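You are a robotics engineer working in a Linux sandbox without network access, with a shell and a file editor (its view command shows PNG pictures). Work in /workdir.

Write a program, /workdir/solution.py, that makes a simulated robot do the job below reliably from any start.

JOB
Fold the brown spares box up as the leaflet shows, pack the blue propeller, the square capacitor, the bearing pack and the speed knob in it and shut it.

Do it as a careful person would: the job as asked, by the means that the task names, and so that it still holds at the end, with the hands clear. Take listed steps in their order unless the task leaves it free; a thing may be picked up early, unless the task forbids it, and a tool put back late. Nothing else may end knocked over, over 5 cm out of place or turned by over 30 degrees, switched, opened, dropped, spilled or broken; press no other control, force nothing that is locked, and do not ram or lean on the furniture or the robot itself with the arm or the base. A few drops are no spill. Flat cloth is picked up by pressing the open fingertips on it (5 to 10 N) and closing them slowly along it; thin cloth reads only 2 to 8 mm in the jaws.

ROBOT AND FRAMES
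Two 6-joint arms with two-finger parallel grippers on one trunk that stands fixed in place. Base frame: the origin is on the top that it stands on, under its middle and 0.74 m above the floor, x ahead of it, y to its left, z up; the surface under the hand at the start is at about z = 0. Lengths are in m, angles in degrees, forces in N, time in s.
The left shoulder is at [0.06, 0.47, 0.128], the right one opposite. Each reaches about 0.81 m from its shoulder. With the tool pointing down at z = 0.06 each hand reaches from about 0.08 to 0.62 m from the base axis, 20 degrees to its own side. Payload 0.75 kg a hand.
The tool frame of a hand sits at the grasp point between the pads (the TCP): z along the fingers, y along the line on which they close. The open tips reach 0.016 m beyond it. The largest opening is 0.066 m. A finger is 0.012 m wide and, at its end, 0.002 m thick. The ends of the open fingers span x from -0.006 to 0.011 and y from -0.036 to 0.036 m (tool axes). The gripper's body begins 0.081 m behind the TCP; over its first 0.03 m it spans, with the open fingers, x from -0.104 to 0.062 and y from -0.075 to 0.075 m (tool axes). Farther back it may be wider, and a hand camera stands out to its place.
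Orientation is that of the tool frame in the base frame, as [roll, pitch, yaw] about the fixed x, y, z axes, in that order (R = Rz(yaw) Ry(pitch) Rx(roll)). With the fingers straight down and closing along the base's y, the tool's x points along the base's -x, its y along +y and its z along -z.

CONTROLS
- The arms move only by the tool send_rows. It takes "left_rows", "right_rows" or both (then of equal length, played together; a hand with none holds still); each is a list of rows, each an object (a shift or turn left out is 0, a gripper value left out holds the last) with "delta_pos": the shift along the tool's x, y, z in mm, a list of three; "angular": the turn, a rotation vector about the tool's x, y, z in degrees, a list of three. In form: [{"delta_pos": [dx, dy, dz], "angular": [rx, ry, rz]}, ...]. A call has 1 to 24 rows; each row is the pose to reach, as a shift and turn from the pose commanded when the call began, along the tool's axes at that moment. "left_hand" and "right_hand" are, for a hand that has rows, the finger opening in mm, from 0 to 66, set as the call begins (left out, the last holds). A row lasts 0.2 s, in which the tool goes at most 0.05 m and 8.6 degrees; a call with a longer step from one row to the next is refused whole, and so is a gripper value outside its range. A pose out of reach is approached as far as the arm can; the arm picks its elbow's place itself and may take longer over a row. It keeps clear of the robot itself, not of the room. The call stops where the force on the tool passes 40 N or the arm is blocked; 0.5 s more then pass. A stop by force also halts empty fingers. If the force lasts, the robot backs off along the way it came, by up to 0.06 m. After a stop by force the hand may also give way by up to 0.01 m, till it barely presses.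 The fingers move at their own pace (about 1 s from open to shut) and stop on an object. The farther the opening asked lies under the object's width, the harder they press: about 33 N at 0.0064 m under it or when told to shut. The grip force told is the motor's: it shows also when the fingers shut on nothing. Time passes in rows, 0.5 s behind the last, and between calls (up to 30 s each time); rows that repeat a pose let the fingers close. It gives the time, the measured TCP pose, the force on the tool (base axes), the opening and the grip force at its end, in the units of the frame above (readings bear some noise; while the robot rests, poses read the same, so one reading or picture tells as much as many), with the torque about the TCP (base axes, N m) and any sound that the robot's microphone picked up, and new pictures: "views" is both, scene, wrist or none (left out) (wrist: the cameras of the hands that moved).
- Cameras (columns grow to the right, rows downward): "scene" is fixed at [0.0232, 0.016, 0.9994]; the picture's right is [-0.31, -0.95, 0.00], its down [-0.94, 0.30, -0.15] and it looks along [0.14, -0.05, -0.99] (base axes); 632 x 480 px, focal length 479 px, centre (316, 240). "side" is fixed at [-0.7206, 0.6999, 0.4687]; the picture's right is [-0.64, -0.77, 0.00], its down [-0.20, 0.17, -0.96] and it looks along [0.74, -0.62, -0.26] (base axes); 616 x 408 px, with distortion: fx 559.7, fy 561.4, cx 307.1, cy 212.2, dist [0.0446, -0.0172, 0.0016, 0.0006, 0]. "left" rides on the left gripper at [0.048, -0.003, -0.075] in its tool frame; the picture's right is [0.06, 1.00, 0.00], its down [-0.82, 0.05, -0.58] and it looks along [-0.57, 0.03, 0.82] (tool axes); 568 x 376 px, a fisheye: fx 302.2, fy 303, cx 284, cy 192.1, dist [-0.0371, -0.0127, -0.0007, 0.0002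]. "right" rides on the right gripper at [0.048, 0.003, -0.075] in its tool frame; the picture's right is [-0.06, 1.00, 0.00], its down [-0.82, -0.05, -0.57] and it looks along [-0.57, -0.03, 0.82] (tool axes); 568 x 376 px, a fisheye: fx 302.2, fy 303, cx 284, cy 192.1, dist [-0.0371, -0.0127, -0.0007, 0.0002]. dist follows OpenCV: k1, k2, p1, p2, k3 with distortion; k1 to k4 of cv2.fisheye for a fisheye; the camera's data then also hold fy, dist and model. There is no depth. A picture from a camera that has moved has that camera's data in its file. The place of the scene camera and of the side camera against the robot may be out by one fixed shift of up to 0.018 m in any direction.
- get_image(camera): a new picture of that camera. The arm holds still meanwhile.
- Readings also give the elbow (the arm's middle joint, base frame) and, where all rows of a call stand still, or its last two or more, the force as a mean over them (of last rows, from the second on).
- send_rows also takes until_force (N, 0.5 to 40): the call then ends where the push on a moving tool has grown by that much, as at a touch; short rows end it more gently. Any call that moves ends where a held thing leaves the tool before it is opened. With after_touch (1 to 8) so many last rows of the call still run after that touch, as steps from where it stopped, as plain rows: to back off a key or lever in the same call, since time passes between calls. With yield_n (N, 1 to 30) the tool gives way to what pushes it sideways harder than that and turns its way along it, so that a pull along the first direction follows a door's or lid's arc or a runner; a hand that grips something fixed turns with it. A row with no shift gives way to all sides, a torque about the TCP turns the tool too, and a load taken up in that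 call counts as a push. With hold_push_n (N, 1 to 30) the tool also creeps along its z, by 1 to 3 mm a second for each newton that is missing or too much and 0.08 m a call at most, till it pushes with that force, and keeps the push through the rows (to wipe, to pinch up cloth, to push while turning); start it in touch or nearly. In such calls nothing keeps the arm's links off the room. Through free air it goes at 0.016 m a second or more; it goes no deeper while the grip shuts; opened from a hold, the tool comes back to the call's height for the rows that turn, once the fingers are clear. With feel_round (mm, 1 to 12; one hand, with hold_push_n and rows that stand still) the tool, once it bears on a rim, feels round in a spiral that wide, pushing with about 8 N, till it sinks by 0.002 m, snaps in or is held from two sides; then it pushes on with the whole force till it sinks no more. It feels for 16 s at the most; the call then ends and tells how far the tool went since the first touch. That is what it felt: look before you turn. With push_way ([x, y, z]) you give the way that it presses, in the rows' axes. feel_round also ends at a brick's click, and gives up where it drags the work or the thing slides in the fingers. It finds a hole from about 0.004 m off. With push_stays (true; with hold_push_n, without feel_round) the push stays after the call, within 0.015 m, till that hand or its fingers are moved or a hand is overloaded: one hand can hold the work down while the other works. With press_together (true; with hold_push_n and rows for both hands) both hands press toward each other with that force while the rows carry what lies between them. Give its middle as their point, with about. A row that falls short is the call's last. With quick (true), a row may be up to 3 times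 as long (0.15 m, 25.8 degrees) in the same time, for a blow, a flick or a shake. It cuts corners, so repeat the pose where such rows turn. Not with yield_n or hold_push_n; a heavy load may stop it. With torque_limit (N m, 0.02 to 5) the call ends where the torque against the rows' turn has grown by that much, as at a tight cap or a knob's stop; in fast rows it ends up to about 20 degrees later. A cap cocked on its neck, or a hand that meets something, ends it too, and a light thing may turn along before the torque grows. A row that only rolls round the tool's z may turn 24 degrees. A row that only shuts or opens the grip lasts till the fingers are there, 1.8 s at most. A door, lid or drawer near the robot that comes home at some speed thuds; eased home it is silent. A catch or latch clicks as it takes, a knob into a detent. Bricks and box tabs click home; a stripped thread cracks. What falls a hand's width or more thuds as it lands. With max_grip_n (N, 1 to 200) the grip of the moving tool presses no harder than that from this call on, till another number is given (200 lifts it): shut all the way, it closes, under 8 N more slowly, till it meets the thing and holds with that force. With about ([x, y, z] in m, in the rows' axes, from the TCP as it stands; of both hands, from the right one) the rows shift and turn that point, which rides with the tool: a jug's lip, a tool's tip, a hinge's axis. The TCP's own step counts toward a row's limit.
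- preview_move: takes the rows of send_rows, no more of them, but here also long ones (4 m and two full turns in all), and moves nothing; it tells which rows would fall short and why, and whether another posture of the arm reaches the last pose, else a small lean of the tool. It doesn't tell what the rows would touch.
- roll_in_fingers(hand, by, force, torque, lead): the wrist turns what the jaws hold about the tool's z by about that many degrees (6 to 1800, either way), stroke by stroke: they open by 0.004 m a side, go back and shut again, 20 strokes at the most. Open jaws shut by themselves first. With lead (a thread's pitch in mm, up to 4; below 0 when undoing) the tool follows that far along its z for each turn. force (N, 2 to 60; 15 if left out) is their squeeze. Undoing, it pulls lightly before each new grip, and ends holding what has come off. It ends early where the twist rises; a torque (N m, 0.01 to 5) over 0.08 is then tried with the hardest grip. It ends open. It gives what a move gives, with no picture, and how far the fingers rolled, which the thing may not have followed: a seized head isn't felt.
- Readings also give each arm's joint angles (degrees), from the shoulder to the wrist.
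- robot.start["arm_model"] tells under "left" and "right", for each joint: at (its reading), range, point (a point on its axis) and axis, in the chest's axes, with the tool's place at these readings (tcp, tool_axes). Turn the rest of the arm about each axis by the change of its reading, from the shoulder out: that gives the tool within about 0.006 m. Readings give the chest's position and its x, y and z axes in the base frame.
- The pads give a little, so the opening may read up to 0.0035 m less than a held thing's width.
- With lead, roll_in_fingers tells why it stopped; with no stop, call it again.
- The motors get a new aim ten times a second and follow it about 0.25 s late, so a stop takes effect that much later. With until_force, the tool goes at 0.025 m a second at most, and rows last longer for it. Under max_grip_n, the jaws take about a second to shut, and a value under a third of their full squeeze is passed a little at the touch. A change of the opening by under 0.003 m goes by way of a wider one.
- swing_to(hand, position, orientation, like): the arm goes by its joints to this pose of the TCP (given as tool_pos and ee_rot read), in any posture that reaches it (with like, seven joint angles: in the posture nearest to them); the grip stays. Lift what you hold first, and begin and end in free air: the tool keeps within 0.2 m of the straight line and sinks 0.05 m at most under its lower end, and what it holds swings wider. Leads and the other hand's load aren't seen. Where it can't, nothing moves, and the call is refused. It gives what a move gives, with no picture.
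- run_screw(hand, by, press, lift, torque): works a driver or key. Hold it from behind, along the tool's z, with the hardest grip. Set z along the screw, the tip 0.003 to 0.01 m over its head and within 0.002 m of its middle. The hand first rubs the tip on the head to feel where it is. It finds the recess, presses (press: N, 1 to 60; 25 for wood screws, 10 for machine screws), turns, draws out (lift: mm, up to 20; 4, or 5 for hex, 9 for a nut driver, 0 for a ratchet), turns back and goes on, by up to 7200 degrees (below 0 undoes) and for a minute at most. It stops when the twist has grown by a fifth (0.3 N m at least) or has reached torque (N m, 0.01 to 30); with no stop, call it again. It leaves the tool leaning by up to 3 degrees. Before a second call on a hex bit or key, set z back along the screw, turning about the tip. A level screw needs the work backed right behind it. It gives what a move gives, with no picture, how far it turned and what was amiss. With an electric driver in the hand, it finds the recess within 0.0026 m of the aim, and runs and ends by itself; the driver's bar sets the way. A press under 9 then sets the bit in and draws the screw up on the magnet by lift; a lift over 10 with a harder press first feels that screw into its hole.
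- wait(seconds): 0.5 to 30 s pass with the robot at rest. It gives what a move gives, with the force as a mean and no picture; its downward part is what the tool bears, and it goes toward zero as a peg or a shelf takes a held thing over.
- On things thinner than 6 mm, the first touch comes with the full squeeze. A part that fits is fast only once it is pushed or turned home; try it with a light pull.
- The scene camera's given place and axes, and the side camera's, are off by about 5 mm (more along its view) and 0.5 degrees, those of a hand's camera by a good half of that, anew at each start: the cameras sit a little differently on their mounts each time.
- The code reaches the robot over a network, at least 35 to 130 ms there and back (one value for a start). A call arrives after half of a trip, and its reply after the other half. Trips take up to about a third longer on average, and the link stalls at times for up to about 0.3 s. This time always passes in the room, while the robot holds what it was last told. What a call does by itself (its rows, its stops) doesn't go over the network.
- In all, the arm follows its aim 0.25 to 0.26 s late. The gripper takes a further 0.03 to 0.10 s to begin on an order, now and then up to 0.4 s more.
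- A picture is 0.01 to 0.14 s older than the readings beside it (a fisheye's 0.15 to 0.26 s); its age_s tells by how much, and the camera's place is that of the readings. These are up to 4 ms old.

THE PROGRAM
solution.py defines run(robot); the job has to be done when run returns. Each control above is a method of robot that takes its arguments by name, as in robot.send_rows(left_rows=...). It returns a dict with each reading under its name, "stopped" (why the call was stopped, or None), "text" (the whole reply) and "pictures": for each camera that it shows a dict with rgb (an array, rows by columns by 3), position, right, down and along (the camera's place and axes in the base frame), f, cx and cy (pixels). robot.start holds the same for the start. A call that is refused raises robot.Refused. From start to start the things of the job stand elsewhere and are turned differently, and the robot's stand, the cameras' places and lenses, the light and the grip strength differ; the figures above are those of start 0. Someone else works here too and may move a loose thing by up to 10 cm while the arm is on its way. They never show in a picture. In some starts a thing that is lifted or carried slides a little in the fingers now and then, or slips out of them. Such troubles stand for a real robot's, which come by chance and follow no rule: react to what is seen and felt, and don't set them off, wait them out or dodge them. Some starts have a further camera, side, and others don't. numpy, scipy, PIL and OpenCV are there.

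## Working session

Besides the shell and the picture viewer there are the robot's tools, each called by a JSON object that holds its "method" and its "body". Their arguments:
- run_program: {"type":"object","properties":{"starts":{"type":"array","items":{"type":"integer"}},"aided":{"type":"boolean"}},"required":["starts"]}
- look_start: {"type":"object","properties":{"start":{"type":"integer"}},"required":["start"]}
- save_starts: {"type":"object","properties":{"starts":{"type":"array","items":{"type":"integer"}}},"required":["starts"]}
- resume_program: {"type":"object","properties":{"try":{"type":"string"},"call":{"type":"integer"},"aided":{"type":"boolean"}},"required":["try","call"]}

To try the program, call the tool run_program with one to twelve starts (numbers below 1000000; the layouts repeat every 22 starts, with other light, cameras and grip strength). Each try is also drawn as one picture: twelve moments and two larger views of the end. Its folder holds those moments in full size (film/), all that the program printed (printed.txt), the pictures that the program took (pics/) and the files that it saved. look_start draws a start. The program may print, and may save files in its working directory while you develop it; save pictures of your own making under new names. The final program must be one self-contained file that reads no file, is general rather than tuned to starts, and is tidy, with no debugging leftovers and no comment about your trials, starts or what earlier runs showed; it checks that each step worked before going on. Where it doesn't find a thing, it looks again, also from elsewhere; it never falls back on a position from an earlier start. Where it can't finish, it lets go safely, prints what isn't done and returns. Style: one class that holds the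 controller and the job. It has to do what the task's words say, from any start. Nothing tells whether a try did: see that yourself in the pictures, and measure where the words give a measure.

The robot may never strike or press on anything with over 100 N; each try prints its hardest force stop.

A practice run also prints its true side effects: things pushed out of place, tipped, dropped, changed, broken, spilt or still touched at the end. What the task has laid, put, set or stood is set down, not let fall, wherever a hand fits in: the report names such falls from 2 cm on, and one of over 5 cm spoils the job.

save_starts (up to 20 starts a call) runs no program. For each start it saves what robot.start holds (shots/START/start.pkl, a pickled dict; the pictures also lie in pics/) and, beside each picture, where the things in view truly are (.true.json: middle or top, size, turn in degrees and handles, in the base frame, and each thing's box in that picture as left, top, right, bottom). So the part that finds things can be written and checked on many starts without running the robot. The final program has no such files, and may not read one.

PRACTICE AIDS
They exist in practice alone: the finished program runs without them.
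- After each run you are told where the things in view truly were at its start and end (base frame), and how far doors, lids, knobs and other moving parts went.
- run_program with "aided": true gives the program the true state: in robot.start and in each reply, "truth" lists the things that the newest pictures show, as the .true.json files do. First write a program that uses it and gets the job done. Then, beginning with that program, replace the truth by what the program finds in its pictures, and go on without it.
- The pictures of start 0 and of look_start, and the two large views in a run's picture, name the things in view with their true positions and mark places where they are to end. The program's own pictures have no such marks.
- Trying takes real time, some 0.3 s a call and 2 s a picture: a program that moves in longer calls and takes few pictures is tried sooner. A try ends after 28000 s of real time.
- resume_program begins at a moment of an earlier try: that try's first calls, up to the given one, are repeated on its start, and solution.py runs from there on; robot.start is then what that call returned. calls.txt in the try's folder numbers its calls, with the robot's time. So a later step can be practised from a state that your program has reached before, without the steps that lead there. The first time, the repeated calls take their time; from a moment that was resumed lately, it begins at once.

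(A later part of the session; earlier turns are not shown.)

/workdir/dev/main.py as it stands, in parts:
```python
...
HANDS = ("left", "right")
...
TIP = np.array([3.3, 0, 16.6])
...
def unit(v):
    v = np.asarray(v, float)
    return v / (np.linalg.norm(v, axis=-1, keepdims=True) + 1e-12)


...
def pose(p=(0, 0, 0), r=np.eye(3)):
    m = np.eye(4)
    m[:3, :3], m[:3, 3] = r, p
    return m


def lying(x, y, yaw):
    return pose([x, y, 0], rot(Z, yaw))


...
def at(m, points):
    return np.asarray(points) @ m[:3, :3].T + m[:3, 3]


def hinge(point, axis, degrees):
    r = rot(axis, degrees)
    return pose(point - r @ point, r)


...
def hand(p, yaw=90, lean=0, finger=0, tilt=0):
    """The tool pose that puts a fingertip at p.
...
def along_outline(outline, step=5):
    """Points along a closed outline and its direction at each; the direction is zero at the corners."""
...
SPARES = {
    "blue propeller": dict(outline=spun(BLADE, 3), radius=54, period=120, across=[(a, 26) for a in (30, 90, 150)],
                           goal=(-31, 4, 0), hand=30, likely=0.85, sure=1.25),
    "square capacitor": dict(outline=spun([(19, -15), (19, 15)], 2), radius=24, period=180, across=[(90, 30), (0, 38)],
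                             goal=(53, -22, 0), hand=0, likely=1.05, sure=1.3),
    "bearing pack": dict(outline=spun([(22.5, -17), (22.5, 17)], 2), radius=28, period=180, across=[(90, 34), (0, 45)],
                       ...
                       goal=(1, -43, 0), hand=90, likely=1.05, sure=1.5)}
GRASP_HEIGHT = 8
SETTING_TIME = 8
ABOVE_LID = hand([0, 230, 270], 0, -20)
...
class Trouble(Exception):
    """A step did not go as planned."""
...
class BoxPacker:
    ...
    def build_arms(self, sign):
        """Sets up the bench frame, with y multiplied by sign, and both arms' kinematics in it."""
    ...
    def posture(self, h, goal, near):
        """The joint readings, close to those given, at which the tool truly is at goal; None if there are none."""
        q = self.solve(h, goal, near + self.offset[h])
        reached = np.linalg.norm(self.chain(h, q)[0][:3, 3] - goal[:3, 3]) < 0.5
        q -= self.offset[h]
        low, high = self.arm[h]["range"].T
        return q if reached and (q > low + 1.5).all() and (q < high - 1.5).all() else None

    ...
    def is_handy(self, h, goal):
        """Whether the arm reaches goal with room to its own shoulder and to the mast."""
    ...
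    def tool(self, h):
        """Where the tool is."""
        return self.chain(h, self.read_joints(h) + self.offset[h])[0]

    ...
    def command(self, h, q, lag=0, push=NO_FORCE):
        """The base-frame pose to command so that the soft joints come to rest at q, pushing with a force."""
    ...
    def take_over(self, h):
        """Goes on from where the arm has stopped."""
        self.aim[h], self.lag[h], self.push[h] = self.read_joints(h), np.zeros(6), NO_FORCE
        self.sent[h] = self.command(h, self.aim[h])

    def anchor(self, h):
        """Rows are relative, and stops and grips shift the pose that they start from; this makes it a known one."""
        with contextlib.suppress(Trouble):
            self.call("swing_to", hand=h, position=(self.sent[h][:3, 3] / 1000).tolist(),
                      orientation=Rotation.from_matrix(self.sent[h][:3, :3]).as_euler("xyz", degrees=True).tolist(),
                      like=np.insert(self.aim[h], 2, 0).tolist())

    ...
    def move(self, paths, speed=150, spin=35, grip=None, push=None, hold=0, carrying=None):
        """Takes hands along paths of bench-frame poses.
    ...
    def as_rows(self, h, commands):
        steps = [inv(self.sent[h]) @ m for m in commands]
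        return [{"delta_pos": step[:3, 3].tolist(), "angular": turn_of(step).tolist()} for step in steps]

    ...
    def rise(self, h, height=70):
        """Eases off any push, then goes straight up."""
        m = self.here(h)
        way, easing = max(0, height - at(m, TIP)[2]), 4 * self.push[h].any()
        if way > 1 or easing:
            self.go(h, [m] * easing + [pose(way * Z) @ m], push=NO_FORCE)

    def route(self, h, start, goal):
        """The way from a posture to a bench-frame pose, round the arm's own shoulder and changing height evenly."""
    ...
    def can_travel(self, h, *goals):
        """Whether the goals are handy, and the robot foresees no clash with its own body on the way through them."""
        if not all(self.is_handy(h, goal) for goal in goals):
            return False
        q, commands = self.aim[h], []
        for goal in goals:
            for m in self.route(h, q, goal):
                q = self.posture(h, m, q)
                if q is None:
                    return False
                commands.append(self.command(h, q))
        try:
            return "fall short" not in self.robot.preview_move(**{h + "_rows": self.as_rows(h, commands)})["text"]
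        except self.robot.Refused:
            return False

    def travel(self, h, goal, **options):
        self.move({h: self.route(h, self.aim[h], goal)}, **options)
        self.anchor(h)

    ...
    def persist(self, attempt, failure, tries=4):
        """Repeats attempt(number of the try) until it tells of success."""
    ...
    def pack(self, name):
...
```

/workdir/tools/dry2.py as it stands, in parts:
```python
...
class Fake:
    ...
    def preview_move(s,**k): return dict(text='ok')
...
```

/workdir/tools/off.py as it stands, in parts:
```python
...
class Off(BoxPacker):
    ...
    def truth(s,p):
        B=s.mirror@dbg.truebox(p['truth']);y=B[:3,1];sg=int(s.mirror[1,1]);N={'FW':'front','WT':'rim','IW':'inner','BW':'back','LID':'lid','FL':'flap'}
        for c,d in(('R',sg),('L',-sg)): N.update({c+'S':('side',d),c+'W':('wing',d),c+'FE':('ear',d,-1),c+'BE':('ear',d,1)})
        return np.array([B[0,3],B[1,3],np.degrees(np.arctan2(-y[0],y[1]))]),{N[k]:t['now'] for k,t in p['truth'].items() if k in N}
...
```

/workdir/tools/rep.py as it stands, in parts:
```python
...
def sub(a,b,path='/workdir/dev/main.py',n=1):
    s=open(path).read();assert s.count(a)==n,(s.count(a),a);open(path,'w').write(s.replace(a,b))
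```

```bash
cd /workdir && sed -n 700,935p dev/main.py; sed -n 1290,1318p dev/main.py; sed -n 1395,1430p dev/main.py; cat dev/spy.py | head -120
```

```text
            for (array, _), old in zip(unknowns, before):
                array[:] = old
        raise Trouble("the pictures of the flat box do not agree")

    def get_bearings(self):
        for h in HANDS:
            self.anchor(h)
        self.find_blank()
        if abs(self.place[2]) > 90:
            self.build_arms(-1)
        self.calibrate([(0, 0, 20, 130, 300), (45, 25, -15, 90, 290), (90, -10, 0, 150, 280), (140, 25, 10, 90, 290),
                        (75, 15, 25, 110, 320)])

    # ------------------------------------------------------------------ the spares

    def spot(self, view, names, around, reach):
        """The best match for each named spare within reach of a point; also notes where the bench is bare."""
        low = np.maximum(0, (around[:2] - reach - BENCH[0, 0, :2]) / CELL).astype(int)
        window = np.s_[low[1]:low[1] + int(2 * reach / CELL), low[0]:low[0] + int(2 * reach / CELL)]
        grid = BENCH[window] + 11 * Z
        light, warm, green = (self.from_above(view, view[k], grid) for k in ("light", "warm", "green"))
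        grey = (abs(warm) < 0.06) & (abs(green) < 0.04)
        light = light / np.median(np.append(light[grey & (self.from_above(view, view["dark"], grid) < 0.5)], 400))
        unprinted = cv2.morphologyEx(np.nan_to_num(light, nan=1), cv2.MORPH_OPEN, np.ones((9, 9), np.uint8))
        printed = cv2.dilate(cv2.blur(1 - unprinted / np.fmax(light, unprinted + 0.01), (9, 9)), np.ones((21, 21), np.uint8))
        nearby = cv2.medianBlur(np.uint8(100 * np.where(grey, np.clip(unprinted, 0.1, 2), 1.1)), 71) / 100
        neutral = (0.08 - np.maximum(abs(warm), abs(green))) / 0.02
        signs = {"blue propeller": (-warm - 0.12) / 0.05,
                 "bearing pack": np.minimum(green - 0.06, green + warm - 0.01) / 0.03,
                 "square capacitor": np.min([(0.62 - unprinted / nearby) / 0.1, (printed - 0.15) / 0.1, neutral], 0),
                 "speed knob": np.minimum((light - 1.15) / 0.08, neutral)}
        self.bare[window] |= grey & (light > 0.65) & (light < 1.25)
        found = {}
        for name in names:
            sign = np.nan_to_num(np.clip(signs[name], -1, 1))
            sign = cv2.morphologyEx(np.float32(sign), cv2.MORPH_CLOSE, np.ones((5, 5), np.uint8))
            found[name] = self.match(sign, grid, [SPARES[name]["outline"]], range(0, SPARES[name]["period"], 5), 8)
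        return found

    def look_down(self, point, distance, slant=0):
        tilts = sorted((0, -15, 15, -28, 28), key=lambda tilt: abs(tilt - slant))
        attitudes = [(yaw, lean, tilt) for lean in (-10, 5, 20, -30) for tilt in tilts for yaw in (90, 45, 135)]
        return self.look_from(self.front, np.array([*point[:2], 0]), distance, attitudes)

    def search(self, names):
        """Looks over the bench in front of the box; while a spare is missing, also aslant and farther afield."""
        near = [(260, -420), (300, -220), (180, -130), (70, -220), (180, -320)]
        wide = [(-20, -250), (120, -20), (300, -20), (420, -200), (420, -400), (280, -560)]
        looks = [(np.array(point, float), slant) for points in (near, wide) for slant in (0, 24, -24) for point in points]
        best = dict.fromkeys(names, (0, None))
        self.bare[:] = False
        self.rise(self.front, 150)
        for number, (point, slant) in enumerate(looks):
            if number >= len(near) and all(best[name][0] > SPARES[name]["sure"] for name in names):
                break
            view = self.look_down(point, 330, slant)
            for name, found in self.spot(view, names, point, 220).items() if view else ():
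                best[name] = max(best[name], found, key=lambda f: f[0])
        for name, (score, place) in best.items():
            if score < SPARES[name]["likely"]:
                raise Trouble(f"the {name} is not in sight")
            self.spares[name] = place

    def locate(self, name):
        """Looks closely at a spare, from several sides if a lamp glares on it, and follows it if it has been moved."""
        for _ in range(3):
            before = 0
            for slant in (0, -24, 24, 0):
                last = self.spares[name]
                view = self.look_down(last, 220, slant * (before < SPARES[name]["sure"]))
                score, place = self.spot(view, [name], last, 170)[name] if view else (0, None)
                if score > SPARES[name]["likely"]:
                    agrees = np.linalg.norm(place[:2] - last[:2]) < 20
                    self.spares[name] = last if agrees and score < before - 0.1 else place
                    if agrees and (before or score > SPARES[name]["sure"]):
                        return
                    before = score
            self.search([name])
        raise Trouble(f"the {name} cannot be seen well enough")

    def best_grasp(self, name, upright):
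        """The roomiest handy grasp as (pose, width), or None; an upright one suits the spare's place in the box."""
        h, (x, y, yaw) = self.front, self.spares[name]
        foot = self.arm[h]["point"][0] * [1, 1, 0]
        others = [at(lying(*place), along_outline(SPARES[other]["outline"])[0])[:, :2]
                  for other, place in self.spares.items() if other != name]
        others = np.vstack([*others, spun([(42, 0)], 36), foot[:2] + spun([(100, 0)], 90)])
        across = [(way, width) for way, width in SPARES[name]["across"] if not upright or width == SPARES[name]["across"][0][1]]
        slants = [(0, 0)] if upright else itertools.product((0, 20, -20, 35, -35), (0, 12, -12, 24, -24))
        grasps = []
        for (way, width), flip, (lean, skew) in itertools.product(across, (-90, 90), slants):
            m, width = hand([x, y, GRASP_HEIGHT], yaw + way + flip + skew), width + abs(skew) / 4
            m = hinge([x, y, GRASP_HEIGHT], m[:3, 1], lean) @ m
            tips = at(m, TIP + np.outer([-1, 1], Y) * (width / 2 + 12))[:, None, :2]
            room = np.linalg.norm(others - tips, axis=2).min()
            effort = abs(lean) + 3 * abs(skew) + np.linalg.norm(turn_of(inv(self.goal(h)) @ m)) / 10
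            grasps.append((effort + width + 6 * max(0, 15 - room) + max(0, self.sprawl(m) - 170), m, width))
        margin = pose(4 * unit(foot - [x, y, 0]))
        return next(((m, width) for _, m, width in sorted(grasps, key=lambda g: g[0])
                     if self.can_travel(h, pose(55 * Z) @ m, margin @ m)), None)

    def pick(self, name, grasp):
        """Grips a spare and returns the tool's pose relative to it."""
        h, (m, width) = self.front, grasp
        self.travel(h, pose(55 * Z) @ m, grip={h: 66}, hold=3)
        score, place = self.spot(self.picture(h), [name], self.spares[name], 90)[name]
        if score > 0.95 and np.linalg.norm((place - self.spares[name])[:2]) > 12:
            raise Trouble(f"the {name} has moved")
        self.move({h: pose(25 * Z) @ m}, grip={h: width + 15}, speed=60)
        self.move({h: m}, speed=40, hold=1)
        self.move({}, grip={h: 0}, hold=4)
        if self.opening(h) < 12:
            raise Trouble(f"the {name} is not between the fingers")
        return inv(lying(*self.spares[name])) @ m

    def carry(self, name, path):
        """Takes the held spare along tool poses and sets it down at the last, or else back where it was."""
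        h, behind = self.front, [self.goal(self.front)]
        try:
            for m in [pose(36 * Z) @ behind[0], *path[:-1], pose(34 * Z) @ path[-1], pose(8 * Z) @ path[-1]]:
                self.travel(h, m, speed=110, carrying=name)
                behind.insert(0, m)
                if self.opening(h) < 12:
                    raise Trouble(f"the {name} has slipped out")
            behind = path[-1:]
        finally:
            if self.opening(h) > 12:
                self.move({h: behind}, speed=30, hold=2)
                self.move({}, grip={h: self.opening(h) + 8}, hold=3)
            self.spares[name][:2] = at(self.tool(h), TIP)[:2]
        self.move({h: pose(60 * Z) @ path[-1]}, speed=80)

    @staticmethod
    def cross_out(cells, place, outline):
        fill(cells, (at(lying(*place), np.insert(outline, 2, 0, 1)) - BENCH[0, 0]) / CELL, 0)

    def work_room(self, places):
        """For each point of the bench, the distance to the room that the blank needs at these places."""
        free = np.ones(BENCH.shape[:2], np.uint8)
        for place, outline in itertools.product(places, [p[3] for p in PANELS.values()] + [FINGER_ROOM]):
            self.cross_out(free, place, outline)
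        return cv2.distanceTransform(free, cv2.DIST_L2, 5) * CELL

    def free_spot(self, name, room, ignored=()):
        """A bare spot for a spare that is easy to reach and clear of the room and of other spares; or None."""
        x, y, radius = BENCH[..., 0], BENCH[..., 1], SPARES[name]["radius"]
        covered = [distance_to(place) < SPARES[spare]["radius"] + 10 for spare, place in self.spares.items()]
        bare = cv2.morphologyEx(np.uint8(np.any([self.bare, *covered], 0)), cv2.MORPH_CLOSE, np.ones((5, 5), np.uint8))
        for other in self.spares.keys() - {name, *ignored}:
            self.cross_out(bare, self.spares[other], SPARES[other]["outline"])
        gap = np.minimum(cv2.distanceTransform(bare, cv2.DIST_L2, 5) * CELL, room - 8) - radius
        allowed = ((gap > 5) & (distance_to(self.arm[self.front]["point"][0]) > 200)
                   & (x > 0) & (x < self.bench_end - 35) & (y > -515) & (y < -150))
        merit = np.where(allowed, np.minimum(gap, 15) - distance_to(self.spares[name]) / 50 - 8 * (x < 60), -np.inf)
        return BENCH.reshape(-1, 3)[merit.argmax()] if allowed.any() else None

    def next_move(self, name, room):
        """The spare to move, and where to, so as to get this one out of the room: itself, or one that blocks it."""
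        others = [other for other in SPARES if other != name]
        for blockers in (group for size in range(len(SPARES)) for group in itertools.combinations(others, size)):
            spot = self.free_spot(name, room, blockers)
            if spot is not None:
                wider = np.minimum(room, distance_to(spot) - SPARES[name]["radius"])
                moves = [*((other, self.free_spot(other, wider)) for other in blockers), (name, spot)]
                if all(to is not None for _, to in moves):
                    return moves[0]
        raise Trouble(f"there is no room to put the {name} aside")

    def park(self, wanted, room):
        """Puts a spare aside, or else one that blocks it; tells whether it was the wanted one."""
        name, _ = self.next_move(wanted, room)
        self.locate(name)
        still, spot = self.next_move(wanted, room)
        if still != name:
            return False
        grasp = self.best_grasp(name, upright=False)
        if grasp is None:
            raise Trouble(f"the {name} is out of reach")
        held, up = inv(lying(*self.spares[name])) @ grasp[0], pose(36 * Z)
        places = [np.array([*spot[:2], self.spares[name][2] + turn]) for turn in (0, -30, 30, -60, 60, -90, 90, -135, 135)]
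        place = next((p for p in places
                      if self.can_travel(self.front, up @ grasp[0], up @ lying(*p) @ held, lying(*p) @ held)), None)
        if place is None:
            raise Trouble(f"the spot for the {name} is out of reach")
        self.pick(name, grasp)
        self.carry(name, [lying(*place) @ held])
        self.spares[name] = place
        return name == wanted

    def clear_bench(self, _):
        """Puts aside the spares that lie where the blank will be slid and folded; tells whether there were none."""
        self.search(list(SPARES))
        self.bench_end = max(self.bench_end, self.card_edges(self.place)[0][..., 0].max(),
                             *(place[0] + 15 for place in self.spares.values()))
        room = self.work_room(np.linspace(self.place, WORK_PLACE, 12))
        cells = {name: np.int32((p[:2] - BENCH[0, 0, :2]) / CELL) for name, p in self.spares.items()}
        in_the_way = [name for name, (i, j) in cells.items() if room[j, i] < SPARES[name]["radius"] + 8]
        for name in sorted(in_the_way, key=lambda name: -SPARES[name]["radius"]):
            self.persist(lambda _: self.park(name, room), f"the {name} could not be put aside", 8)
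        return not in_the_way

    def slide_blank(self, number):
        """Slides the blank, under two fingertips, to where both hands reach all of it."""
        if number:
            self.find_blank()
        self.rise(self.front, 110)
        self.travel(self.front, hand(at(self.box, [0, -140, 0]) * [0.5, 1, 0] + [95, 0, 130], 90, 20), grip={self.front: 66})
        self.survey(self.front)
        if (abs(self.place - WORK_PLACE) < np.multiply([4, 6, 1.5], 1 + number / 4)).all():
            return True
        paths = {}
        for h, y, leans in ((self.front, -140, (20, 35)), (self.back, 110, (-20, 0, 12, 24))):
            spot = [np.clip(170 - at(self.box, [0, y, 0])[0], -60, 60), y, 3]
            points = [at(lying(*place), spot) for place in np.linspace(self.place, WORK_PLACE, 5)]
            lean = next((a for a in leans if self.is_handy(h, hand(points[0], 0, a))), leans[-1])
            paths[h] = [hand(p, 0, lean) for p in points]
            self.travel(h, pose(100 * Z) @ paths[h][0], grip={h: 0})
        self.move({h: pose(15 * Z) @ path[0] for h, path in paths.items()}, speed=100)
        self.move({h: path[0] for h, path in paths.items()}, speed=40)
        force = 9 + 2 * number
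        self.move({}, push=dict.fromkeys(HANDS, -force * Z))
        self.move(paths, speed=30, hold=1,
                  push={h: force * (0.5 * unit(path[-1][:3, 3] - path[0][:3, 3]) - Z) for h, path in paths.items()})
        self.move({}, push=dict.fromkeys(HANDS, NO_FORCE))
        self.move({h: pose(60 * Z) @ path[-1] for h, path in paths.items()}, speed=80)
        return False

    def position_blank(self):
        self.persist(self.slide_blank, "the flat box does not slide to the middle", 7)
        self.calibrate([(0, 0, 25, 130, 260), (0, 35, -25, 130, 240), (50, -15, -20, 150, 230), (100, 0, 0, 170, 200),
                        (150, 20, 10, 110, 260), (90, 45, 0, 60, 230), (60, 15, 30, 60, 300), (-45, 10, 0, 130, 240)])

    # ------------------------------------------------------------------ holding the box

    def hover(self, h, m, grip):
        """Goes over the walls to a box-frame pose."""
        self.stand_by(h)
        self.inspect(self.front, ("back", 30, 0, 70), ("flap", 76, 0, 100))
        return self.angle("flap") > 62

    def pack(self, name):
        h, spare = self.front, SPARES[name]
        self.inspect(h)
        self.locate(name)
        grasp = self.best_grasp(name, upright=True)
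        if grasp is None:
            self.park(name, self.work_room([self.place]))
            return False
        held, (x, y, yaw) = self.pick(name, grasp), spare["goal"]
        m = min((pose(3 * Z) @ lying(x, y, yaw + turn) @ held for turn in range(0, 360, spare["period"])),
                key=lambda m: abs(turn_of(inv(m) @ hand(Z, spare["hand"]))[2]))
        outside = -97 - spare["radius"] - y
        way = [pose([-0.3 * x, back, up]) @ m for back, up in ((outside, 33), (outside, 59), (-0.3 * y, 59))]
        self.carry(name, self.box @ [*way, m])
        self.rise(h, 110)
        self.locate(name)
        outline = at(inv(self.box) @ lying(*self.spares[name]), np.insert(spare["outline"], 2, 0, 1))
        return (abs(outline) < [82, 70, 1]).all()

    def pack_spares(self):
        for name in SPARES:
            self.persist(lambda _: self.pack(name), f"the {name} is not in the box", 8)

    def astride(self, lid, gap=3):
        """Open jaws with one fingertip on the lid and the other behind the upright back wall."""
        return self.lid_turn() > 177

    # ------------------------------------------------------------------ the job

    def steps(self):
        return [("find the flat box", self.get_bearings),
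                ("make room for it", lambda: self.persist(self.clear_bench, "the spares could not be cleared away", 5)),
                ("slide it between the arms", self.position_blank),
                ("fold the sides up", self.fold_sides),
                ("fold the front ears in", self.fold_front_ears),
                ("fold the front wall up", lambda: self.persist(self.raise_front, "the front wall does not come up")),
                ("roll the inner wall in", self.finish_front_wall),
                ("fold the back ears in", self.fold_back_ears),
                ("fold the back wall up", lambda: self.persist(self.raise_back, "the back wall does not come up")),
                ("fold the wings in", self.fold_wings),
                ("fold the flap in", lambda: self.persist(self.fold_flap, "the flap does not stay in")),
                ("pack the spares", self.pack_spares),
                ("shut the lid", lambda: self.persist(self.shut_lid, "the lid does not stay shut")),
                ("take the hands away", self.stand_back)]

    def run(self):
        steps = self.steps()
        for i, (_, step) in enumerate(steps):
            try:
                step()
            except Trouble as trouble:
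                print(f"Stopped, because {trouble}. Not done: {'; '.join(what for what, _ in steps[i:])}.")
                break
        for h in HANDS:
            self.let_go(h)


def run(robot):
    BoxPacker(robot).run()
import sys,pickle,traceback,time,os
sys.path.insert(0,'/workdir/dev')
from main import *
import dbg
np.set_printoptions(precision=1,suppress=True,linewidth=200)
class Spy(dbg.Dbg):
    def __init__(s,robot): s.r=robot;s.start=robot.start;s.Refused=robot.Refused;s.n=0;s.truth={};s.note(robot.start)
    def __getattr__(s,k):
        def f(**a):
            s.n+=1;r=getattr(s.r,k)(**a);s.note(r)
            if k!='get_image' and r['text']!='every row is in reach':
                ex=[l[:150] for l in r['text'].split('\n') if not l.startswith(('left_','right_','time','chest','left joints','right joints','stops so far'))]
                if ex: print('   TEXT',s.n,[e[:90] for e in ex],where()[-50:],*([r['left_ft_force'],r['right_ft_force']] if r['stopped'] else []))
            return r
        return f
def where(): return '/'.join(f'{f.name}:{f.lineno}' for f in traceback.extract_stack() if f.filename.endswith('main.py') and f.name not in('go','move','play','call','run','<lambda>','persist'))
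Trouble.__init__=lambda s,m:Exception.__init__(s,m[:60]+' ['+'/'.join(where().split('/')[-3:])+']')
class T(BoxPacker):
    def tplace(s):
        B=s.mirror@s.robot.tbox();y=B[:3,1];return np.array([B[0,3],B[1,3],np.degrees(np.arctan2(-y[0],y[1]))])
    def tang(s):
        t=s.robot.truth;o={}
        for k,v in t.items():
            if 'now' in v and s.robot.n-v['n']<2:
                if k[0] in 'LR' and k!='LID': k='fn'[int((k[0]=='R')!=(s.mirror[1,1]>0))]+k[1:]
                o[k]=v['now']
        return o
    def state(s):
        if 'box' not in s.robot.truth: return ''
        A=s.tang();old=s.__dict__.setdefault('shown',{});ch={k:v for k,v in A.items() if abs(v-old.get(k,0))>2.5};old.update(ch)
        return f"err {s.place-s.tplace()} "+(f"tilt{s.robot.truth['box']['tilt']} " if s.robot.truth['box']['tilt'] else '')+' '.join(f'{k}={v:.0f}' for k,v in ch.items())
    def log(s,tag,h=None):
        h=h or s.front;s.picture(h);s.picture('scene')
        print(s.robot.n,tag,'tip',s.tip(h),'d',s.tip(h)-at(s.here(h),TIP),'w %.1f'%s.opening(h),'F%.0f'%np.linalg.norm(s.reply[h+'_ft_force']),s.state())
    def expect_card(s,h,what,*a):
        print(s.robot.n,'card?',what,'w %.1f'%s.opening(h));super().expect_card(h,what,*a)
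    def anchor(s,h):
        a=s.tool(h)[:3,3];t=s.reply['time'];super().anchor(h);d=s.tool(h)[:3,3]-a
        if np.linalg.norm(d)>3 or s.reply['time']-t>2.5 or s.reply['time']==t: print(s.robot.n,'anchor',h,d,'%.1fs'%(s.reply['time']-t),where()[-60:])
    def feel_bench(s,*a):
        z=super().feel_bench(*a);print(s.robot.n,'bench z %.1f'%z);return z
    def pause(s,t):
        super().pause(t);s.log('paused',s.last)
    def move(s,paths,*a,**k):
        s.last=h=[*paths,*(k.get('grip') or {}),*(k.get('push') or {})][0];super().move(paths,*a,**k)
        if any(w in where().split('/')[-1] for w in WATCH): s.log(where().split('/')[-1],h)
    def picture(s,name):
        v=super().picture(name)
        PICS.append(dict({k:x for k,x in v.items() if k not in('light','warm','green','dark','card','rgb')},jpg=cv2.imencode('.png',v['rgb'])[1],n=s.robot.n,truth=dict(s.robot.truth),cam=s.camera(v),place=s.place.copy(),fold={k:a.copy() for k,a in s.fold.items()},where=where()))
        return v
    def fit(s,*a): s.shares=super().fit(*a);return s.shares
    def calibrate(s,*a):
        try: super().calibrate(*a)
        finally: print(s.robot.n,'calib',s.place,s.state(),(s.shares*100).astype(int),'\n   ',*[s.offset[h] for h in HANDS],*[s.mount[h][:3] for h in HANDS])
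    def survey(s,h,*c,**k):
        try: return super().survey(h,*c,**k)
        finally: print(s.robot.n,'survey',(s.shares*100).astype(int),*[f'{"".join(map(str,x[0]))}~{s.angle(x[0]):.0f}' for x in c],s.state())
    def terr(s,name):
        t=s.robot.truth.get(name)
        if not t or name not in s.spares: return s.spares.get(name)
        p=at(s.mirror,np.array(t['centre'])*1000);e=s.spares[name]-[p[0],p[1],t['yaw']*s.mirror[1,1]];P=SPARES[name]['period'];e[2]=(e[2]+P/2)%P-P/2;return e
    def spot(s,*a):
        f=super().spot(*a)
        for k,v in f.items(): s.__dict__.setdefault('sc',{}).setdefault(k,[]).append(int(100*v[0]))
        return f
    def best_grasp(s,name,upright):
        g=super().best_grasp(name,upright);print(s.robot.n,'grasp',name,upright,g and (g[0][:3,3],g[0][:3,2],g[1]));return g
    def search(s,names):
        s.sc={}
        try: super().search(names)
        finally: print(s.robot.n,'search',*[f'{n.split()[1][:4]} {max(s.sc.get(n,[0]))}/{len(s.sc.get(n,[]))} {s.terr(n)}' for n in names])
    def locate(s,name):
        s.sc={}
        try: super().locate(name)
        finally: print(s.robot.n,'locate',name,s.spares[name],s.sc.get(name),'err',s.terr(name))
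PICS=[];WATCH=[]
def make(first=0,last=99,load=None,extra=None,cls=T,watch=(),sync=False,pre=None):
    WATCH.extend(watch)
    def run(robot):
        sys.stdout=open('out.txt','w',buffering=1);spy=Spy(robot);t0=time.time()
        if load:
            s=cls.__new__(cls);s.__dict__.update(pickle.load(open(f'/workdir/runs/{load}/state{first-1}.pkl','rb')));s.robot=spy;spy.n=s.n;spy.truth=s.truth
        else: s=cls(spy)
        try:
            if sync:
                s.reply=robot.start;spy.n=sync;print({k:v for k,v in s.reply.items() if 'width' in k or 'ft_force' in k})
                [s.take_over(h) for h in HANDS];s.shown={};s.log('sync');s.log('sync',s.back)
            if pre: pre(s)
            for i,(what,step) in list(enumerate(s.steps()))[first:last+1]:
                step();print(f'== {i} {what} @{spy.n} t={s.reply["time"]:.0f} real={time.time()-t0:.0f}');s.n=spy.n;s.truth=spy.truth
                pickle.dump({k:v for k,v in s.__dict__.items() if k!='robot' and (k!='album' or i<2)},open(f'state{i}.pkl','wb'))
            if extra: extra(s)
            if last>=12: [s.let_go(h) for h in HANDS];s.picture('scene');s.shown={};print('== END',s.state())
        except Exception: print('FAIL @',spy.n,'\n'.join(l for l in traceback.format_exc().split('\n')[3:] if not l.startswith('    ')).replace('File "/workdir/dev/main.py", ','').replace('\n',';'))
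        pickle.dump(dict(pics=PICS,**{k:getattr(s,k) for k in('offset','mount','grey','mirror','arm','front','back')}),open('pics.pkl','wb'))
    return run
def once(name):
    def f(s): print('result',getattr(s,name)(0))
    return f
def linger(s):
    for _ in range(4): s.call('wait',seconds=30)
def pinches(n=0):
    def f(s):
        for d in (FAR,NEAR):
            s.inspect(s.front,(('side',FAR),20,0,96));s.press(s.back,15*d,55,20)
            try: s.pinch_side(d,n)
            except Trouble as t: print(t);[s.let_go(h) for h in HANDS]
    return f
def pinch_test(cases):
    # each case: side, y, squeeze; small lift only, then side is pressed flat again
    def f(s):
        h=s.front;s.inspect(h);s.press(s.back,0,55,20)
        for d,y,N,top in cases:
            ear=lambda x,y,z:hand([d*x,y,z],90+5*d)
            s.hover(h,ear(114,-144,70),44);s.go(h,ear(114,-144,30));BoxPacker.survey(s,h)
            z=BoxPacker.feel_bench(s,h,ear(114,-144,0))
            s.go(h,[ear(114,-144,z+1.8),ear(109,-142,z+1.8),ear(109,-137,z+1.5),ear(109.5,y,z+1)],speed=15,push=-d*X)
            s.go(h,ear(109.5,y,z),push=-2*Z)
            s.call('send_rows',**{h+'_rows':[{}]*7,h+'_hand':0,'max_grip_n':N});k='fS' if d>0 else 'nS'
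            out=f"d{d} y{y} N{N} start{s.tang().get(k)} tip{s.tip(h)-[0,0,z]} w{s.opening(h):.1f} G{s.reply[h+'_gripper_force']}"
```

```bash
cd /workdir && cat > solution.py <<'EOF'
import sys;sys.path.insert(0,'/workdir/dev')
from main import *
np.set_printoptions(precision=0,suppress=True,linewidth=200)
def run(robot):
    sys.stdout=open('out.txt','w',buffering=1)
    s=BoxPacker(robot)
    for h in HANDS: s.anchor(h)
    s.build_arms(-1);h=s.front
    for k in HANDS: s.take_over(k)
    foot=s.arm[h]['point'][0]*[1,1,0];print(foot,s.arm[h]['point'],s.arm[h]['range'])
    s.travel(h,hand([260,-300,150],0))
    out=unit([73,67,0]);b=np.degrees(np.arctan2(out[1],out[0]))
    texts={}
    def test(goal):
        try:
            q,commands=s.aim[h],[]
            for g in (pose(55*Z+40*out)@goal,goal):
                for m in s.route(h,q,g):
                    q=s.posture(h,m,q)
                    if q is None: return 'J'
                    commands.append(s.command(h,q))
            t=robot.preview_move(**{h+'_rows':s.as_rows(h,commands)})['text']
        except Trouble: return 'J'
        except robot.Refused: return 'R'
        if 'fall short' in t:
            texts[re.sub(r'[-\d.]+','#',t)]=t;return 'x'
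        return 'O' if s.is_handy(h,goal) else 'o'
    for w in (66,0):
        s.move({},grip={h:w},hold=4)
        for z in ((8,) if w else (8,18)):
            for rel in (0,45,90,180):
                print('w',w,'z',z,'rel',rel,*[f'r{r}:'+''.join(test(hinge(foot+r*out+z*Z,np.cross(Z,out),lean)@hand(foot+r*out+z*Z,b+rel)) for lean in (10,20,30,40,50,60)) for r in (85,100,115)])
    for t in list(texts.values())[:8]: print(t[:400])
EOF
python3 - <<'EOF'
import cv2,numpy as np
r='/workdir/runs/112_start171/pics/'
a=cv2.imread(r+'990_left.png');b=cv2.imread(r+'982_scene.png')[130:260,40:200]
cv2.imwrite('/workdir/view/a.png',np.hstack([a,cv2.resize(b,(463,376),interpolation=cv2.INTER_CUBIC)]))
EOF
```

```text
(no output)
```

{"method": "run_program", "body": {"starts": [171], "aided": true}}

```text
start 171: the program ran to its end; ended at 23 s after 168 calls; force stops 0; side effects: none; picture: runs/113_start171/film.png
truly, at the start (base frame, m): brown spares box middle [0.211, -0.104, 0.002], turned 172.0 degrees; blue propeller middle [0.131, 0.176, 0.01], turned -124.0 degrees; brown spares box inside top [0.211, -0.106, 0.003], turned 172.0 degrees; square capacitor middle [0.067, 0.334, 0.009], turned 177.0 degrees; bearing pack middle [0.029, 0.096, 0.009], turned -82.0 degrees; speed knob middle [0.234, 0.317, 0.009], turned 130.0 degrees; brown spares box left lid wing middle [0.283, -0.32, 0.002], turned to 0.0 degrees (shut 90.0, open 0.0); brown spares box lid flap middle [0.172, -0.397, 0.002], turned to 0.0 degrees (shut 90.0, open 0.0); marker pen middle [0.48, 0.35, 0.009], turned -78.0 degrees; brown spares box left back ear middle [0.307, -0.221, 0.002], turned to 0.0 degrees (shut 90.0, open 0.0); brown spares box lid middle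 [0.184, -0.304, 0.002], turned to 0.0 degrees (shut 90.0, open 0.0); leaflet middle [0.491, -0.162, 0.133], turned -87.0 degrees; desk calendar middle [0.56, 0.21, 0.065], turned -98.0 degrees; brown spares box back wall middle [0.197, -0.207, 0.002], turned to -0.0 degrees (shut 90.0, open 0.0); brown spares box right lid wing middle [0.084, -0.294, 0.002], turned to 0.0 degrees (shut 90.0, open 0.0); brown spares box left side middle [0.321, -0.119, 0.002], turned to 0.0 degrees (shut 90.0, open 0.0)
truly, at the end (base frame, m): brown spares box middle [0.211, -0.104, 0.002], turned 172.0 degrees; blue propeller middle [0.131, 0.176, 0.01], turned -124.0 degrees; brown spares box inside top [0.211, -0.106, 0.003], turned 172.0 degrees; square capacitor middle [0.067, 0.334, 0.009], turned 177.0 degrees; bearing pack middle [0.029, 0.096, 0.009], turned -82.0 degrees; speed knob middle [0.234, 0.317, 0.009], turned 130.0 degrees; marker pen middle [0.48, 0.35, 0.009], turned -78.0 degrees; brown spares box left lid wing middle [0.283, -0.32, 0.002], turned to 0.0 degrees (shut 90.0, open 0.0); brown spares box inner wall middle [0.232, 0.052, 0.002], turned to 0.0 degrees (shut 90.0, open 0.0); brown spares box lid flap middle [0.172, -0.397, 0.002], turned to 0.0 degrees (shut 90.0, open 0.0); brown spares box wall top middle [0.228, 0.025, 0.002], turned to -0.0 degrees (shut 90.0, open 0.0); desk calendar middle [0.56, 0.21, 0.065], turned -98.0 degrees; brown spares box left back ear middle [0.307, -0.221, 0.002], turned to 0.0 degrees (shut 90.0, open 0.0); brown spares box lid middle [0.184, -0.304, 0.002], turned to 0.0 degrees (shut 90.0, open 0.0); leaflet middle [0.491, -0.162, 0.133], turned -87.0 degrees; brown spares box front wall middle [0.225, -0.002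, 0.002], turned to -0.0 degrees (shut 90.0, open 0.0)
truly, parts that move: brown spares box left lid wing turns from 90 (shut) to 0 (open) degrees: 0 at the start, 0 to 0 on the way, 0 at the end; brown spares box lid flap turns from 90 (shut) to 0 (open) degrees: 0 at the start, 0 to 0 on the way, 0 at the end; brown spares box left back ear turns from 90 (shut) to 0 (open) degrees: 0 at the start, 0 to 0 on the way, 0 at the end; brown spares box lid turns from 90 (shut) to 0 (open) degrees: 0 at the start, 0 to 0 on the way, 0 at the end; brown spares box back wall turns from 90 (shut) to 0 (open) degrees: -0 at the start, -0 to -0 on the way, -0 at the end; brown spares box right lid wing turns from 90 (shut) to 0 (open) degrees: 0 at the start, 0 to 0 on the way, 0 at the end; brown spares box left side turns from 90 (shut) to 0 (open) degrees: 0 at the start, 0 to 0 on the way, 0 at the end; brown spares box inner wall turns from 90 (shut) to 0 (open) degrees: 0 at the start, 0 to 0 on the way, 0 at the end
```

```bash
cd /workdir && cp dev/main.py solution.py; cat runs/113_start171/out.txt
```

```text
[  60. -470.    0.] [[  60. -470.   80.]
 [  60. -470.  128.]
 [  66. -469.  434.]
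 [ 255. -419.  474.]
 [ 350. -394.  493.]
 [ 348. -395.  389.]] [[-175.  175.]
 [-104.   70.]
 [   2.  178.]
 [-175.  175.]
 [-105.  126.]
 [-175.  175.]]
w 66 z 8 rel 0 r85:xxxxxx r100:xxxxxx r115:xoOOOO
w 66 z 8 rel 45 r85:xxxxxx r100:xxxxxx r115:xxxxxx
w 66 z 8 rel 90 r85:xxxxxx r100:xxxxxx r115:xxxxxx
w 66 z 8 rel 180 r85:JJJJJJ r100:JJJJJJ r115:JJJJJJ
w 0 z 8 rel 0 r85:xxxxxx r100:xxxxxx r115:xoOOOO
w 0 z 8 rel 45 r85:xxxxxx r100:xxxxxx r115:xxOOOO
w 0 z 8 rel 90 r85:xxxxxx r100:xxxxxO r115:xxOOOO
w 0 z 8 rel 180 r85:JJJJJJ r100:JJJJJJ r115:JJJJJJ
w 0 z 18 rel 0 r85:xxxxxx r100:xxxxxx r115:xxxOOO
w 0 z 18 rel 45 r85:xxxxxx r100:xxxxxx r115:xxOOOO
w 0 z 18 rel 90 r85:xxxxxx r100:xxxxxx r115:xxOOOO
w 0 z 18 rel 180 r85:JJJJJJ r100:JJJJJJ r115:JJJJJJ
left hand would fall short: row 8 (row 8: the arm would meet the robot's body; short by 0.006 m and 0.0 degrees; no clear posture reaches the last pose from here)
left hand would fall short: row 3 (row 3: the arm would meet the robot's body; short by 0.004 m and 0.0 degrees; no clear posture reaches the last pose from here; it does with the tool turned by [0.0, -14.0, -5.0] degrees about the base axes)
left hand would fall short: row 3 (row 3: the arm would meet the robot's body; short by 0.034 m and 0.0 degrees; another posture of the arm reaches the last pose)
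left hand would fall short: row 7, 8 (row 7: the arm would meet the robot's body; short by 0.004 m and 3.0 degrees; no clear posture reaches the last pose from here)
```

View /workdir/view/a.png

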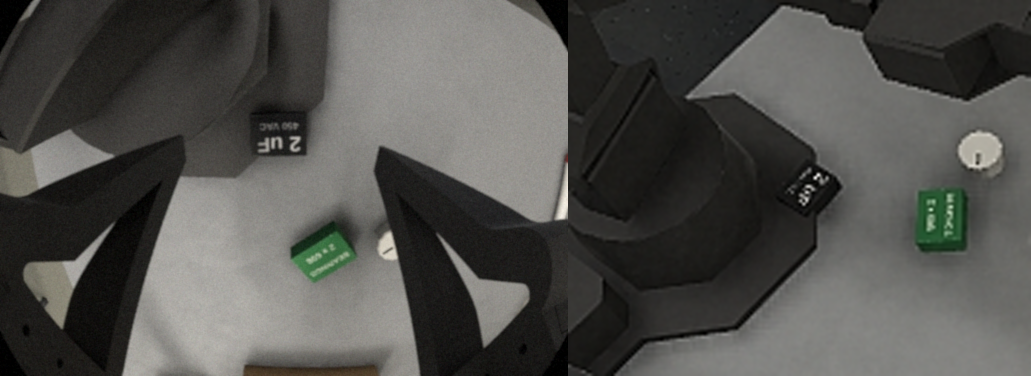

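```bash
cd /workdir && sed -n 932,970p dev/main.py; cat tools/rep.py; cat runs/112_start171/calls.txt | sed -n 790,860p | awk '{printf "%s:%s ",$1,$4} END{print ""}'
```

```text
    # ------------------------------------------------------------------ holding the box

    def hover(self, h, m, grip):
        """Goes over the walls to a box-frame pose."""
        self.rise(h, np.clip(at(m, TIP)[2], 70, 150))
        self.travel(h, self.box @ m, grip={h: grip})

    def inspect(self, h, *creases):
        """Surveys the box from above the end of it that is nearest to the hand."""
        _, y, z = self.card_edges((0, 0, 0))[0].T
        more = max(0, z.max() - 55)
        self.hover(h, hand([0, y.min() + 10 + 0.8 * more, 150 + more], 90, more / 8) if h == self.front
                   else hand([0, y.max() - 30, 295], -90), 66)
        self.survey(h, *creases)

    def press(self, h, x, y, force):
        """Holds the box down with shut fingertips on its floor."""
        lean = 22 if h == self.front else -32
        self.hover(h, hand([x, y, 70], 0, lean), 0)
        self.go(h, hand([x, y, 5], 0, lean), speed=60)
        self.go(h, push=-force * Z)

    def feel_bench(self, h, m):
        """The height that is read with the fingertips on the bench at m."""
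        self.go(h, pose(8 * Z) @ m, speed=60)
        self.go(h, pose(-3 * Z) @ m, speed=20, hold=2)
        return self.tip(h)[2]

    def expect_card(self, h, what, layers=1):
        if not -2.3 < self.opening(h) - 3 * layers < 3:
            raise Trouble(f"{what} is not between the fingers")

    def release(self, h, opening=30, distance=45):
        if self.push[h].any():
            self.go(h, push=NO_FORCE)
        self.go(h, grip=opening, hold=2)
        self.go(h, drawn_back(self.here(h), distance), speed=100)

    def clasp(self, x):
import re
def method(name,new,path='/workdir/dev/main.py'):
    """replace method `name` by text new"""
    s=open(path).read();i=s.index(f'    def {name}(');m=re.search(r'\n\n(    def |    @|    # --|\ndef )',s[i:]);open(path,'w').write(s[:i]+new.strip('\n')+s[i+m.start():])
def sub(a,b,path='/workdir/dev/main.py',n=1):
    s=open(path).read();assert s.count(a)==n,(s.count(a),a);open(path,'w').write(s.replace(a,b))
790:swing_to 791:send_rows 792:swing_to 793:send_rows 794:swing_to 795:send_rows 796:swing_to 797:send_rows 798:send_rows 799:send_rows 800:send_rows 801:preview_move 802:send_rows 803:swing_to 804:get_image 805:send_rows 806:send_rows 807:swing_to 808:send_rows 809:get_image 810:get_image 811:preview_move 812:send_rows 813:swing_to 814:get_image 815:preview_move 816:send_rows 817:swing_to 818:get_image 819:preview_move 820:preview_move 821:send_rows 822:swing_to 823:get_image 824:send_rows 825:send_rows 826:send_rows 827:swing_to 828:send_rows 829:send_rows 830:swing_to 831:send_rows 832:send_rows 833:swing_to 834:send_rows 835:get_image 836:get_image 837:preview_move 838:send_rows 839:swing_to 840:get_image 841:preview_move 842:send_rows 843:swing_to 844:get_image 845:preview_move 846:send_rows 847:swing_to 848:get_image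 849:preview_move 850:send_rows 851:swing_to 852:get_image 853:preview_move 854:preview_move 855:preview_move 856:preview_move 857:send_rows 858:send_rows 859:swing_to 860:send_rows 
```

```bash
cd /workdir
tools/py - <<'EOF'
from rep import *
sub('''    @staticmethod
    def cross_out(''','''    def draw_out(self, name):
        """Presses on the outer end of a spare that lies too near the arm's foot for a grasp, and slides it away."""
        h, spare = self.front, lying(*self.spares[name]) @ pose(SPARE_HEIGHT * Z)
        foot = self.arm[h]["point"][0]
        end = max(along_outline(SPARES[name]["outline"])[0], key=lambda p: np.linalg.norm(at(spare, p) - foot))
        out = unit((at(spare, end) - foot) * [1, 1, 0])
        above, away = pose(30 * (out + Z)), pose(45 * out)
        for share, lean in itertools.product(np.linspace(0, 0.8, 9), (40, 50, 60)):
            point = at(spare, share * end)
            m = hinge(point, np.cross(Z, out), lean) @ hand(point, np.degrees(np.arctan2(out[0], -out[1])))
            if self.can_travel(h, above @ m, pose(-2 * (out + Z)) @ m, away @ m):
                break
        else:
            raise Trouble(f"the {name} is out of reach")
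        self.travel(h, pose(60 * Z) @ above @ m, grip={h: 0}, hold=3)
        self.move({h: [above @ m, pose(8 * Z) @ m, m]}, speed=40, hold=1)
        self.move({}, push={h: -4 * Z})
        self.move({h: away @ m}, speed=25, hold=1)
        self.rise(h, 110)

    @staticmethod
    def cross_out(''')
sub('''        if grasp is None:
            raise Trouble(f"the {name} is out of reach")
''','''        if grasp is None:
            self.draw_out(name)
            return False
''')
sub("GRASP_HEIGHT = 8\n","SPARE_HEIGHT = 18\nGRASP_HEIGHT = 8\n")
EOF
tools/m "0,13,watch=['draw_out']"; cat solution.py
```

```text
import sys;sys.path.insert(0,'/workdir/dev')
from spy import *
run=make(0,13,watch=['draw_out'])
```

{"method": "run_program", "body": {"starts": [171], "aided": true}}

```text
start 171: the program ran to its end; ended at 1541 s after 1061 calls; force stops 0; side effects: none; picture: runs/114_start171/film.png
truly, at the start (base frame, m): brown spares box middle [0.211, -0.104, 0.002], turned 172.0 degrees; blue propeller middle [0.131, 0.176, 0.01], turned -124.0 degrees; brown spares box inside top [0.211, -0.106, 0.003], turned 172.0 degrees; square capacitor middle [0.067, 0.334, 0.009], turned 177.0 degrees; bearing pack middle [0.029, 0.096, 0.009], turned -82.0 degrees; speed knob middle [0.234, 0.317, 0.009], turned 130.0 degrees; brown spares box left lid wing middle [0.283, -0.32, 0.002], turned to 0.0 degrees (shut 90.0, open 0.0); brown spares box lid flap middle [0.172, -0.397, 0.002], turned to 0.0 degrees (shut 90.0, open 0.0); marker pen middle [0.48, 0.35, 0.009], turned -78.0 degrees; brown spares box left back ear middle [0.307, -0.221, 0.002], turned to 0.0 degrees (shut 90.0, open 0.0); brown spares box lid middle [0.184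, -0.304, 0.002], turned to 0.0 degrees (shut 90.0, open 0.0); leaflet middle [0.491, -0.162, 0.133], turned -87.0 degrees; desk calendar middle [0.56, 0.21, 0.065], turned -98.0 degrees; brown spares box back wall middle [0.197, -0.207, 0.002], turned to -0.0 degrees (shut 90.0, open 0.0); brown spares box right lid wing middle [0.084, -0.294, 0.002], turned to 0.0 degrees (shut 90.0, open 0.0); brown spares box left side middle [0.321, -0.119, 0.002], turned to 0.0 degrees (shut 90.0, open 0.0)
truly, at the end (base frame, m): brown spares box middle [0.18, 0.027, 0.002], turned 177.0 degrees; blue propeller middle [0.152, 0.025, 0.013], turned -9.0 degrees; brown spares box inside top [0.18, 0.025, 0.003], turned 177.0 degrees; square capacitor middle [0.235, 0.049, 0.012], turned 179.0 degrees; bearing pack middle [0.23, 0.0, 0.012], turned -7.0 degrees; marker pen middle [0.48, 0.35, 0.009], turned -78.0 degrees; brown spares box wall top middle [0.184, 0.103, 0.05], turned to 90.8 degrees (shut 90.0, open 0.0); leaflet middle [0.491, -0.162, 0.133], turned -87.0 degrees; brown spares box left front ear middle [0.241, 0.1, 0.026], turned to 89.6 degrees (shut 90.0, open 0.0); brown spares box front wall middle [0.184, 0.106, 0.026], turned to 89.4 degrees (shut 90.0, open 0.0); brown spares box inner wall middle [0.183, 0.099, 0.026], turned to 88.4 degrees (shut 90.0, open 0.0); desk calendar middle [0.56, 0.21, 0.065], turned -98.0 degrees; brown spares box lid flap middle [0.183, 0.095, 0.023], turned to 85.2 degrees (shut 90.0, open 0.0); brown spares box right front ear middle [0.126, 0.105, 0.026], turned to 89.6 degrees (shut 90.0, open 0.0); brown spares box left back ear middle [0.236, -0.05, 0.026], turned to 93.3 degrees (shut 90.0, open 0.0); brown spares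 box back wall middle [0.177, -0.053, 0.026], turned to 88.0 degrees (shut 90.0, open 0.0)
truly, parts that move: brown spares box left lid wing turns from 90 (shut) to 0 (open) degrees: 0 at the start, -0.4 to 151.9 on the way, 90.1 at the end; brown spares box lid flap turns from 90 (shut) to 0 (open) degrees: 0 at the start, -16.7 to 131.6 on the way, 85.2 at the end; brown spares box left back ear turns from 90 (shut) to 0 (open) degrees: 0 at the start, -8.2 to 158.5 on the way, 93.3 at the end; brown spares box lid turns from 90 (shut) to 0 (open) degrees: 0 at the start, -2.7 to 94.6 on the way, 94.6 at the end; brown spares box back wall turns from 90 (shut) to 0 (open) degrees: -0 at the start, -0.5 to 90.7 on the way, 88 at the end; brown spares box right lid wing turns from 90 (shut) to 0 (open) degrees: 0 at the start, 0 to 153.3 on the way, 91 at the end; brown spares box left side turns from 90 (shut) to 0 (open) degrees: 0 at the start, 0 to 138.5 on the way, 89.8 at the end; brown spares box right back ear turns from 90 (shut) to 0 (open) degrees: 0 at the start, -11 to 158.3 on the way, 93.3 at the end
```

```bash
cd /workdir && cp dev/main_v7.py solution.py; sed -n '/== 10 /,$p' runs/114_start171/out.txt | cut -c1-220 | grep -v "would fall short" | head -120
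```

```text
== 10 fold the flap in @818 t=1226 real=1057
823 survey [95 98] err [ 5.2 -4.6 -0.6] 
827 locate blue propeller [ 318.  -310.5  115. ] [142] err [ 4.  -7.5 -8. ]
828 grasp blue propeller True (array([ 316.6, -307.5,   24.6]), array([ 0.,  0., -1.]), 26.0)
854 locate blue propeller [156. -27.   5.] [149] err [ 2. -4. -4.]
860 survey [96 98] err [ 5.3 -4.6 -0.7] 
864 locate square capacitor [  67.5 -334.5    5. ] [169] err [ 0.5 -0.5  2. ]
864 grasp square capacitor True None
868 locate square capacitor [  67.5 -334.5    0. ] [169] err [ 0.5 -0.5 -3. ]
869 grasp square capacitor False (array([  67.5, -325.7,   22.5]), array([-0. , -0.3, -0.9]), 38.0)
891 survey [96 98] err [ 5.3 -4.5 -0.7] 
895 locate square capacitor [  66. -270.    5.] [161] err [1. 0. 2.]
896 grasp square capacitor True (array([  69.3, -269.7,   24.6]), array([ 0.,  0., -1.]), 30.0)
922 locate square capacitor [240. -48.   0.] [168] err [ 4.  0. -1.]
928 survey [96 98] err [ 5.3 -4.5 -0.7] 
932 locate bearing pack [ 174. -306.  135.] [165] err [ 0. -2. -5.]
933 grasp bearing pack True (array([ 171.7, -303.7,   24.6]), array([ 0.,  0., -1.]), 34.0)
959 locate bearing pack [237.   -1.5  10. ] [167] err [ 5.  -2.5  4. ]
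965 survey [95 98] err [ 5.4 -4.6 -0.7] 
969 locate speed knob [ 234.  -319.5    0. ] [167] err [ 0.  -2.5  0. ]
970 grasp speed knob True (array([ 234. , -316.2,   24.6]), array([ 0.,  0., -1.]), 34.0)
996 locate speed knob [189.  -70.5   0. ] [165] err [ 3.   0.5 -1. ]
== 11 pack the spares @996 t=1427 real=1185
1004 survey [96 98] err [ 5.2 -4.  -0.7] BW=28
1032 paused tip [ 0.9 55.1 30.2] d [ 0.9  0.2 -1.4] w 66.0 F6 err [ 6.3 -2.8 -1.2] FL=85 LID=95 BW=88 WT=91 IW=88
1038 paused tip [  1.4 230.8 272.9] d [1.4 0.8 2.9] w 66.0 F2 err [ 6.8 -2.9 -1.1] 
1044 survey [96 97] back~87 lid~92 err [ 5.  -3.7 -0.8] 
1049 survey [95 97] lid~92 err [ 5.1 -3.8 -0.7] 
== 12 shut the lid @1049 t=1523 real=1263
== 13 take the hands away @1054 t=1534 real=1268
== END err [ 5.  -3.8 -0.5] FL=85 fBE=93 BW=88 WT=91 IW=88 FW=89 nFE=90 fFE=90
```

```bash
cd /workdir && cat >> dev/spy.py <<'EOF'
def pack_cap(s):
    n='square capacitor';s.spares['blue propeller'][:2]=[156,-27]
    old=s.log
    def log(tag,h=None):
        old(tag,h);t=s.robot.truth.get(n);print('      cap',np.array(t['centre'])*1000,t['yaw'],t.get('tilt'),'seen',t['n'],'tip',at(s.tool(s.front),TIP))
    s.log=log
    try: s.persist(lambda _:s.pack(n),'not packed',5)
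    finally: del s.log
EOF
tools/m "11,10,load='114_start171',sync=830,pre=pack_cap,watch=['draw_out']"
```

```text
(no output)
```

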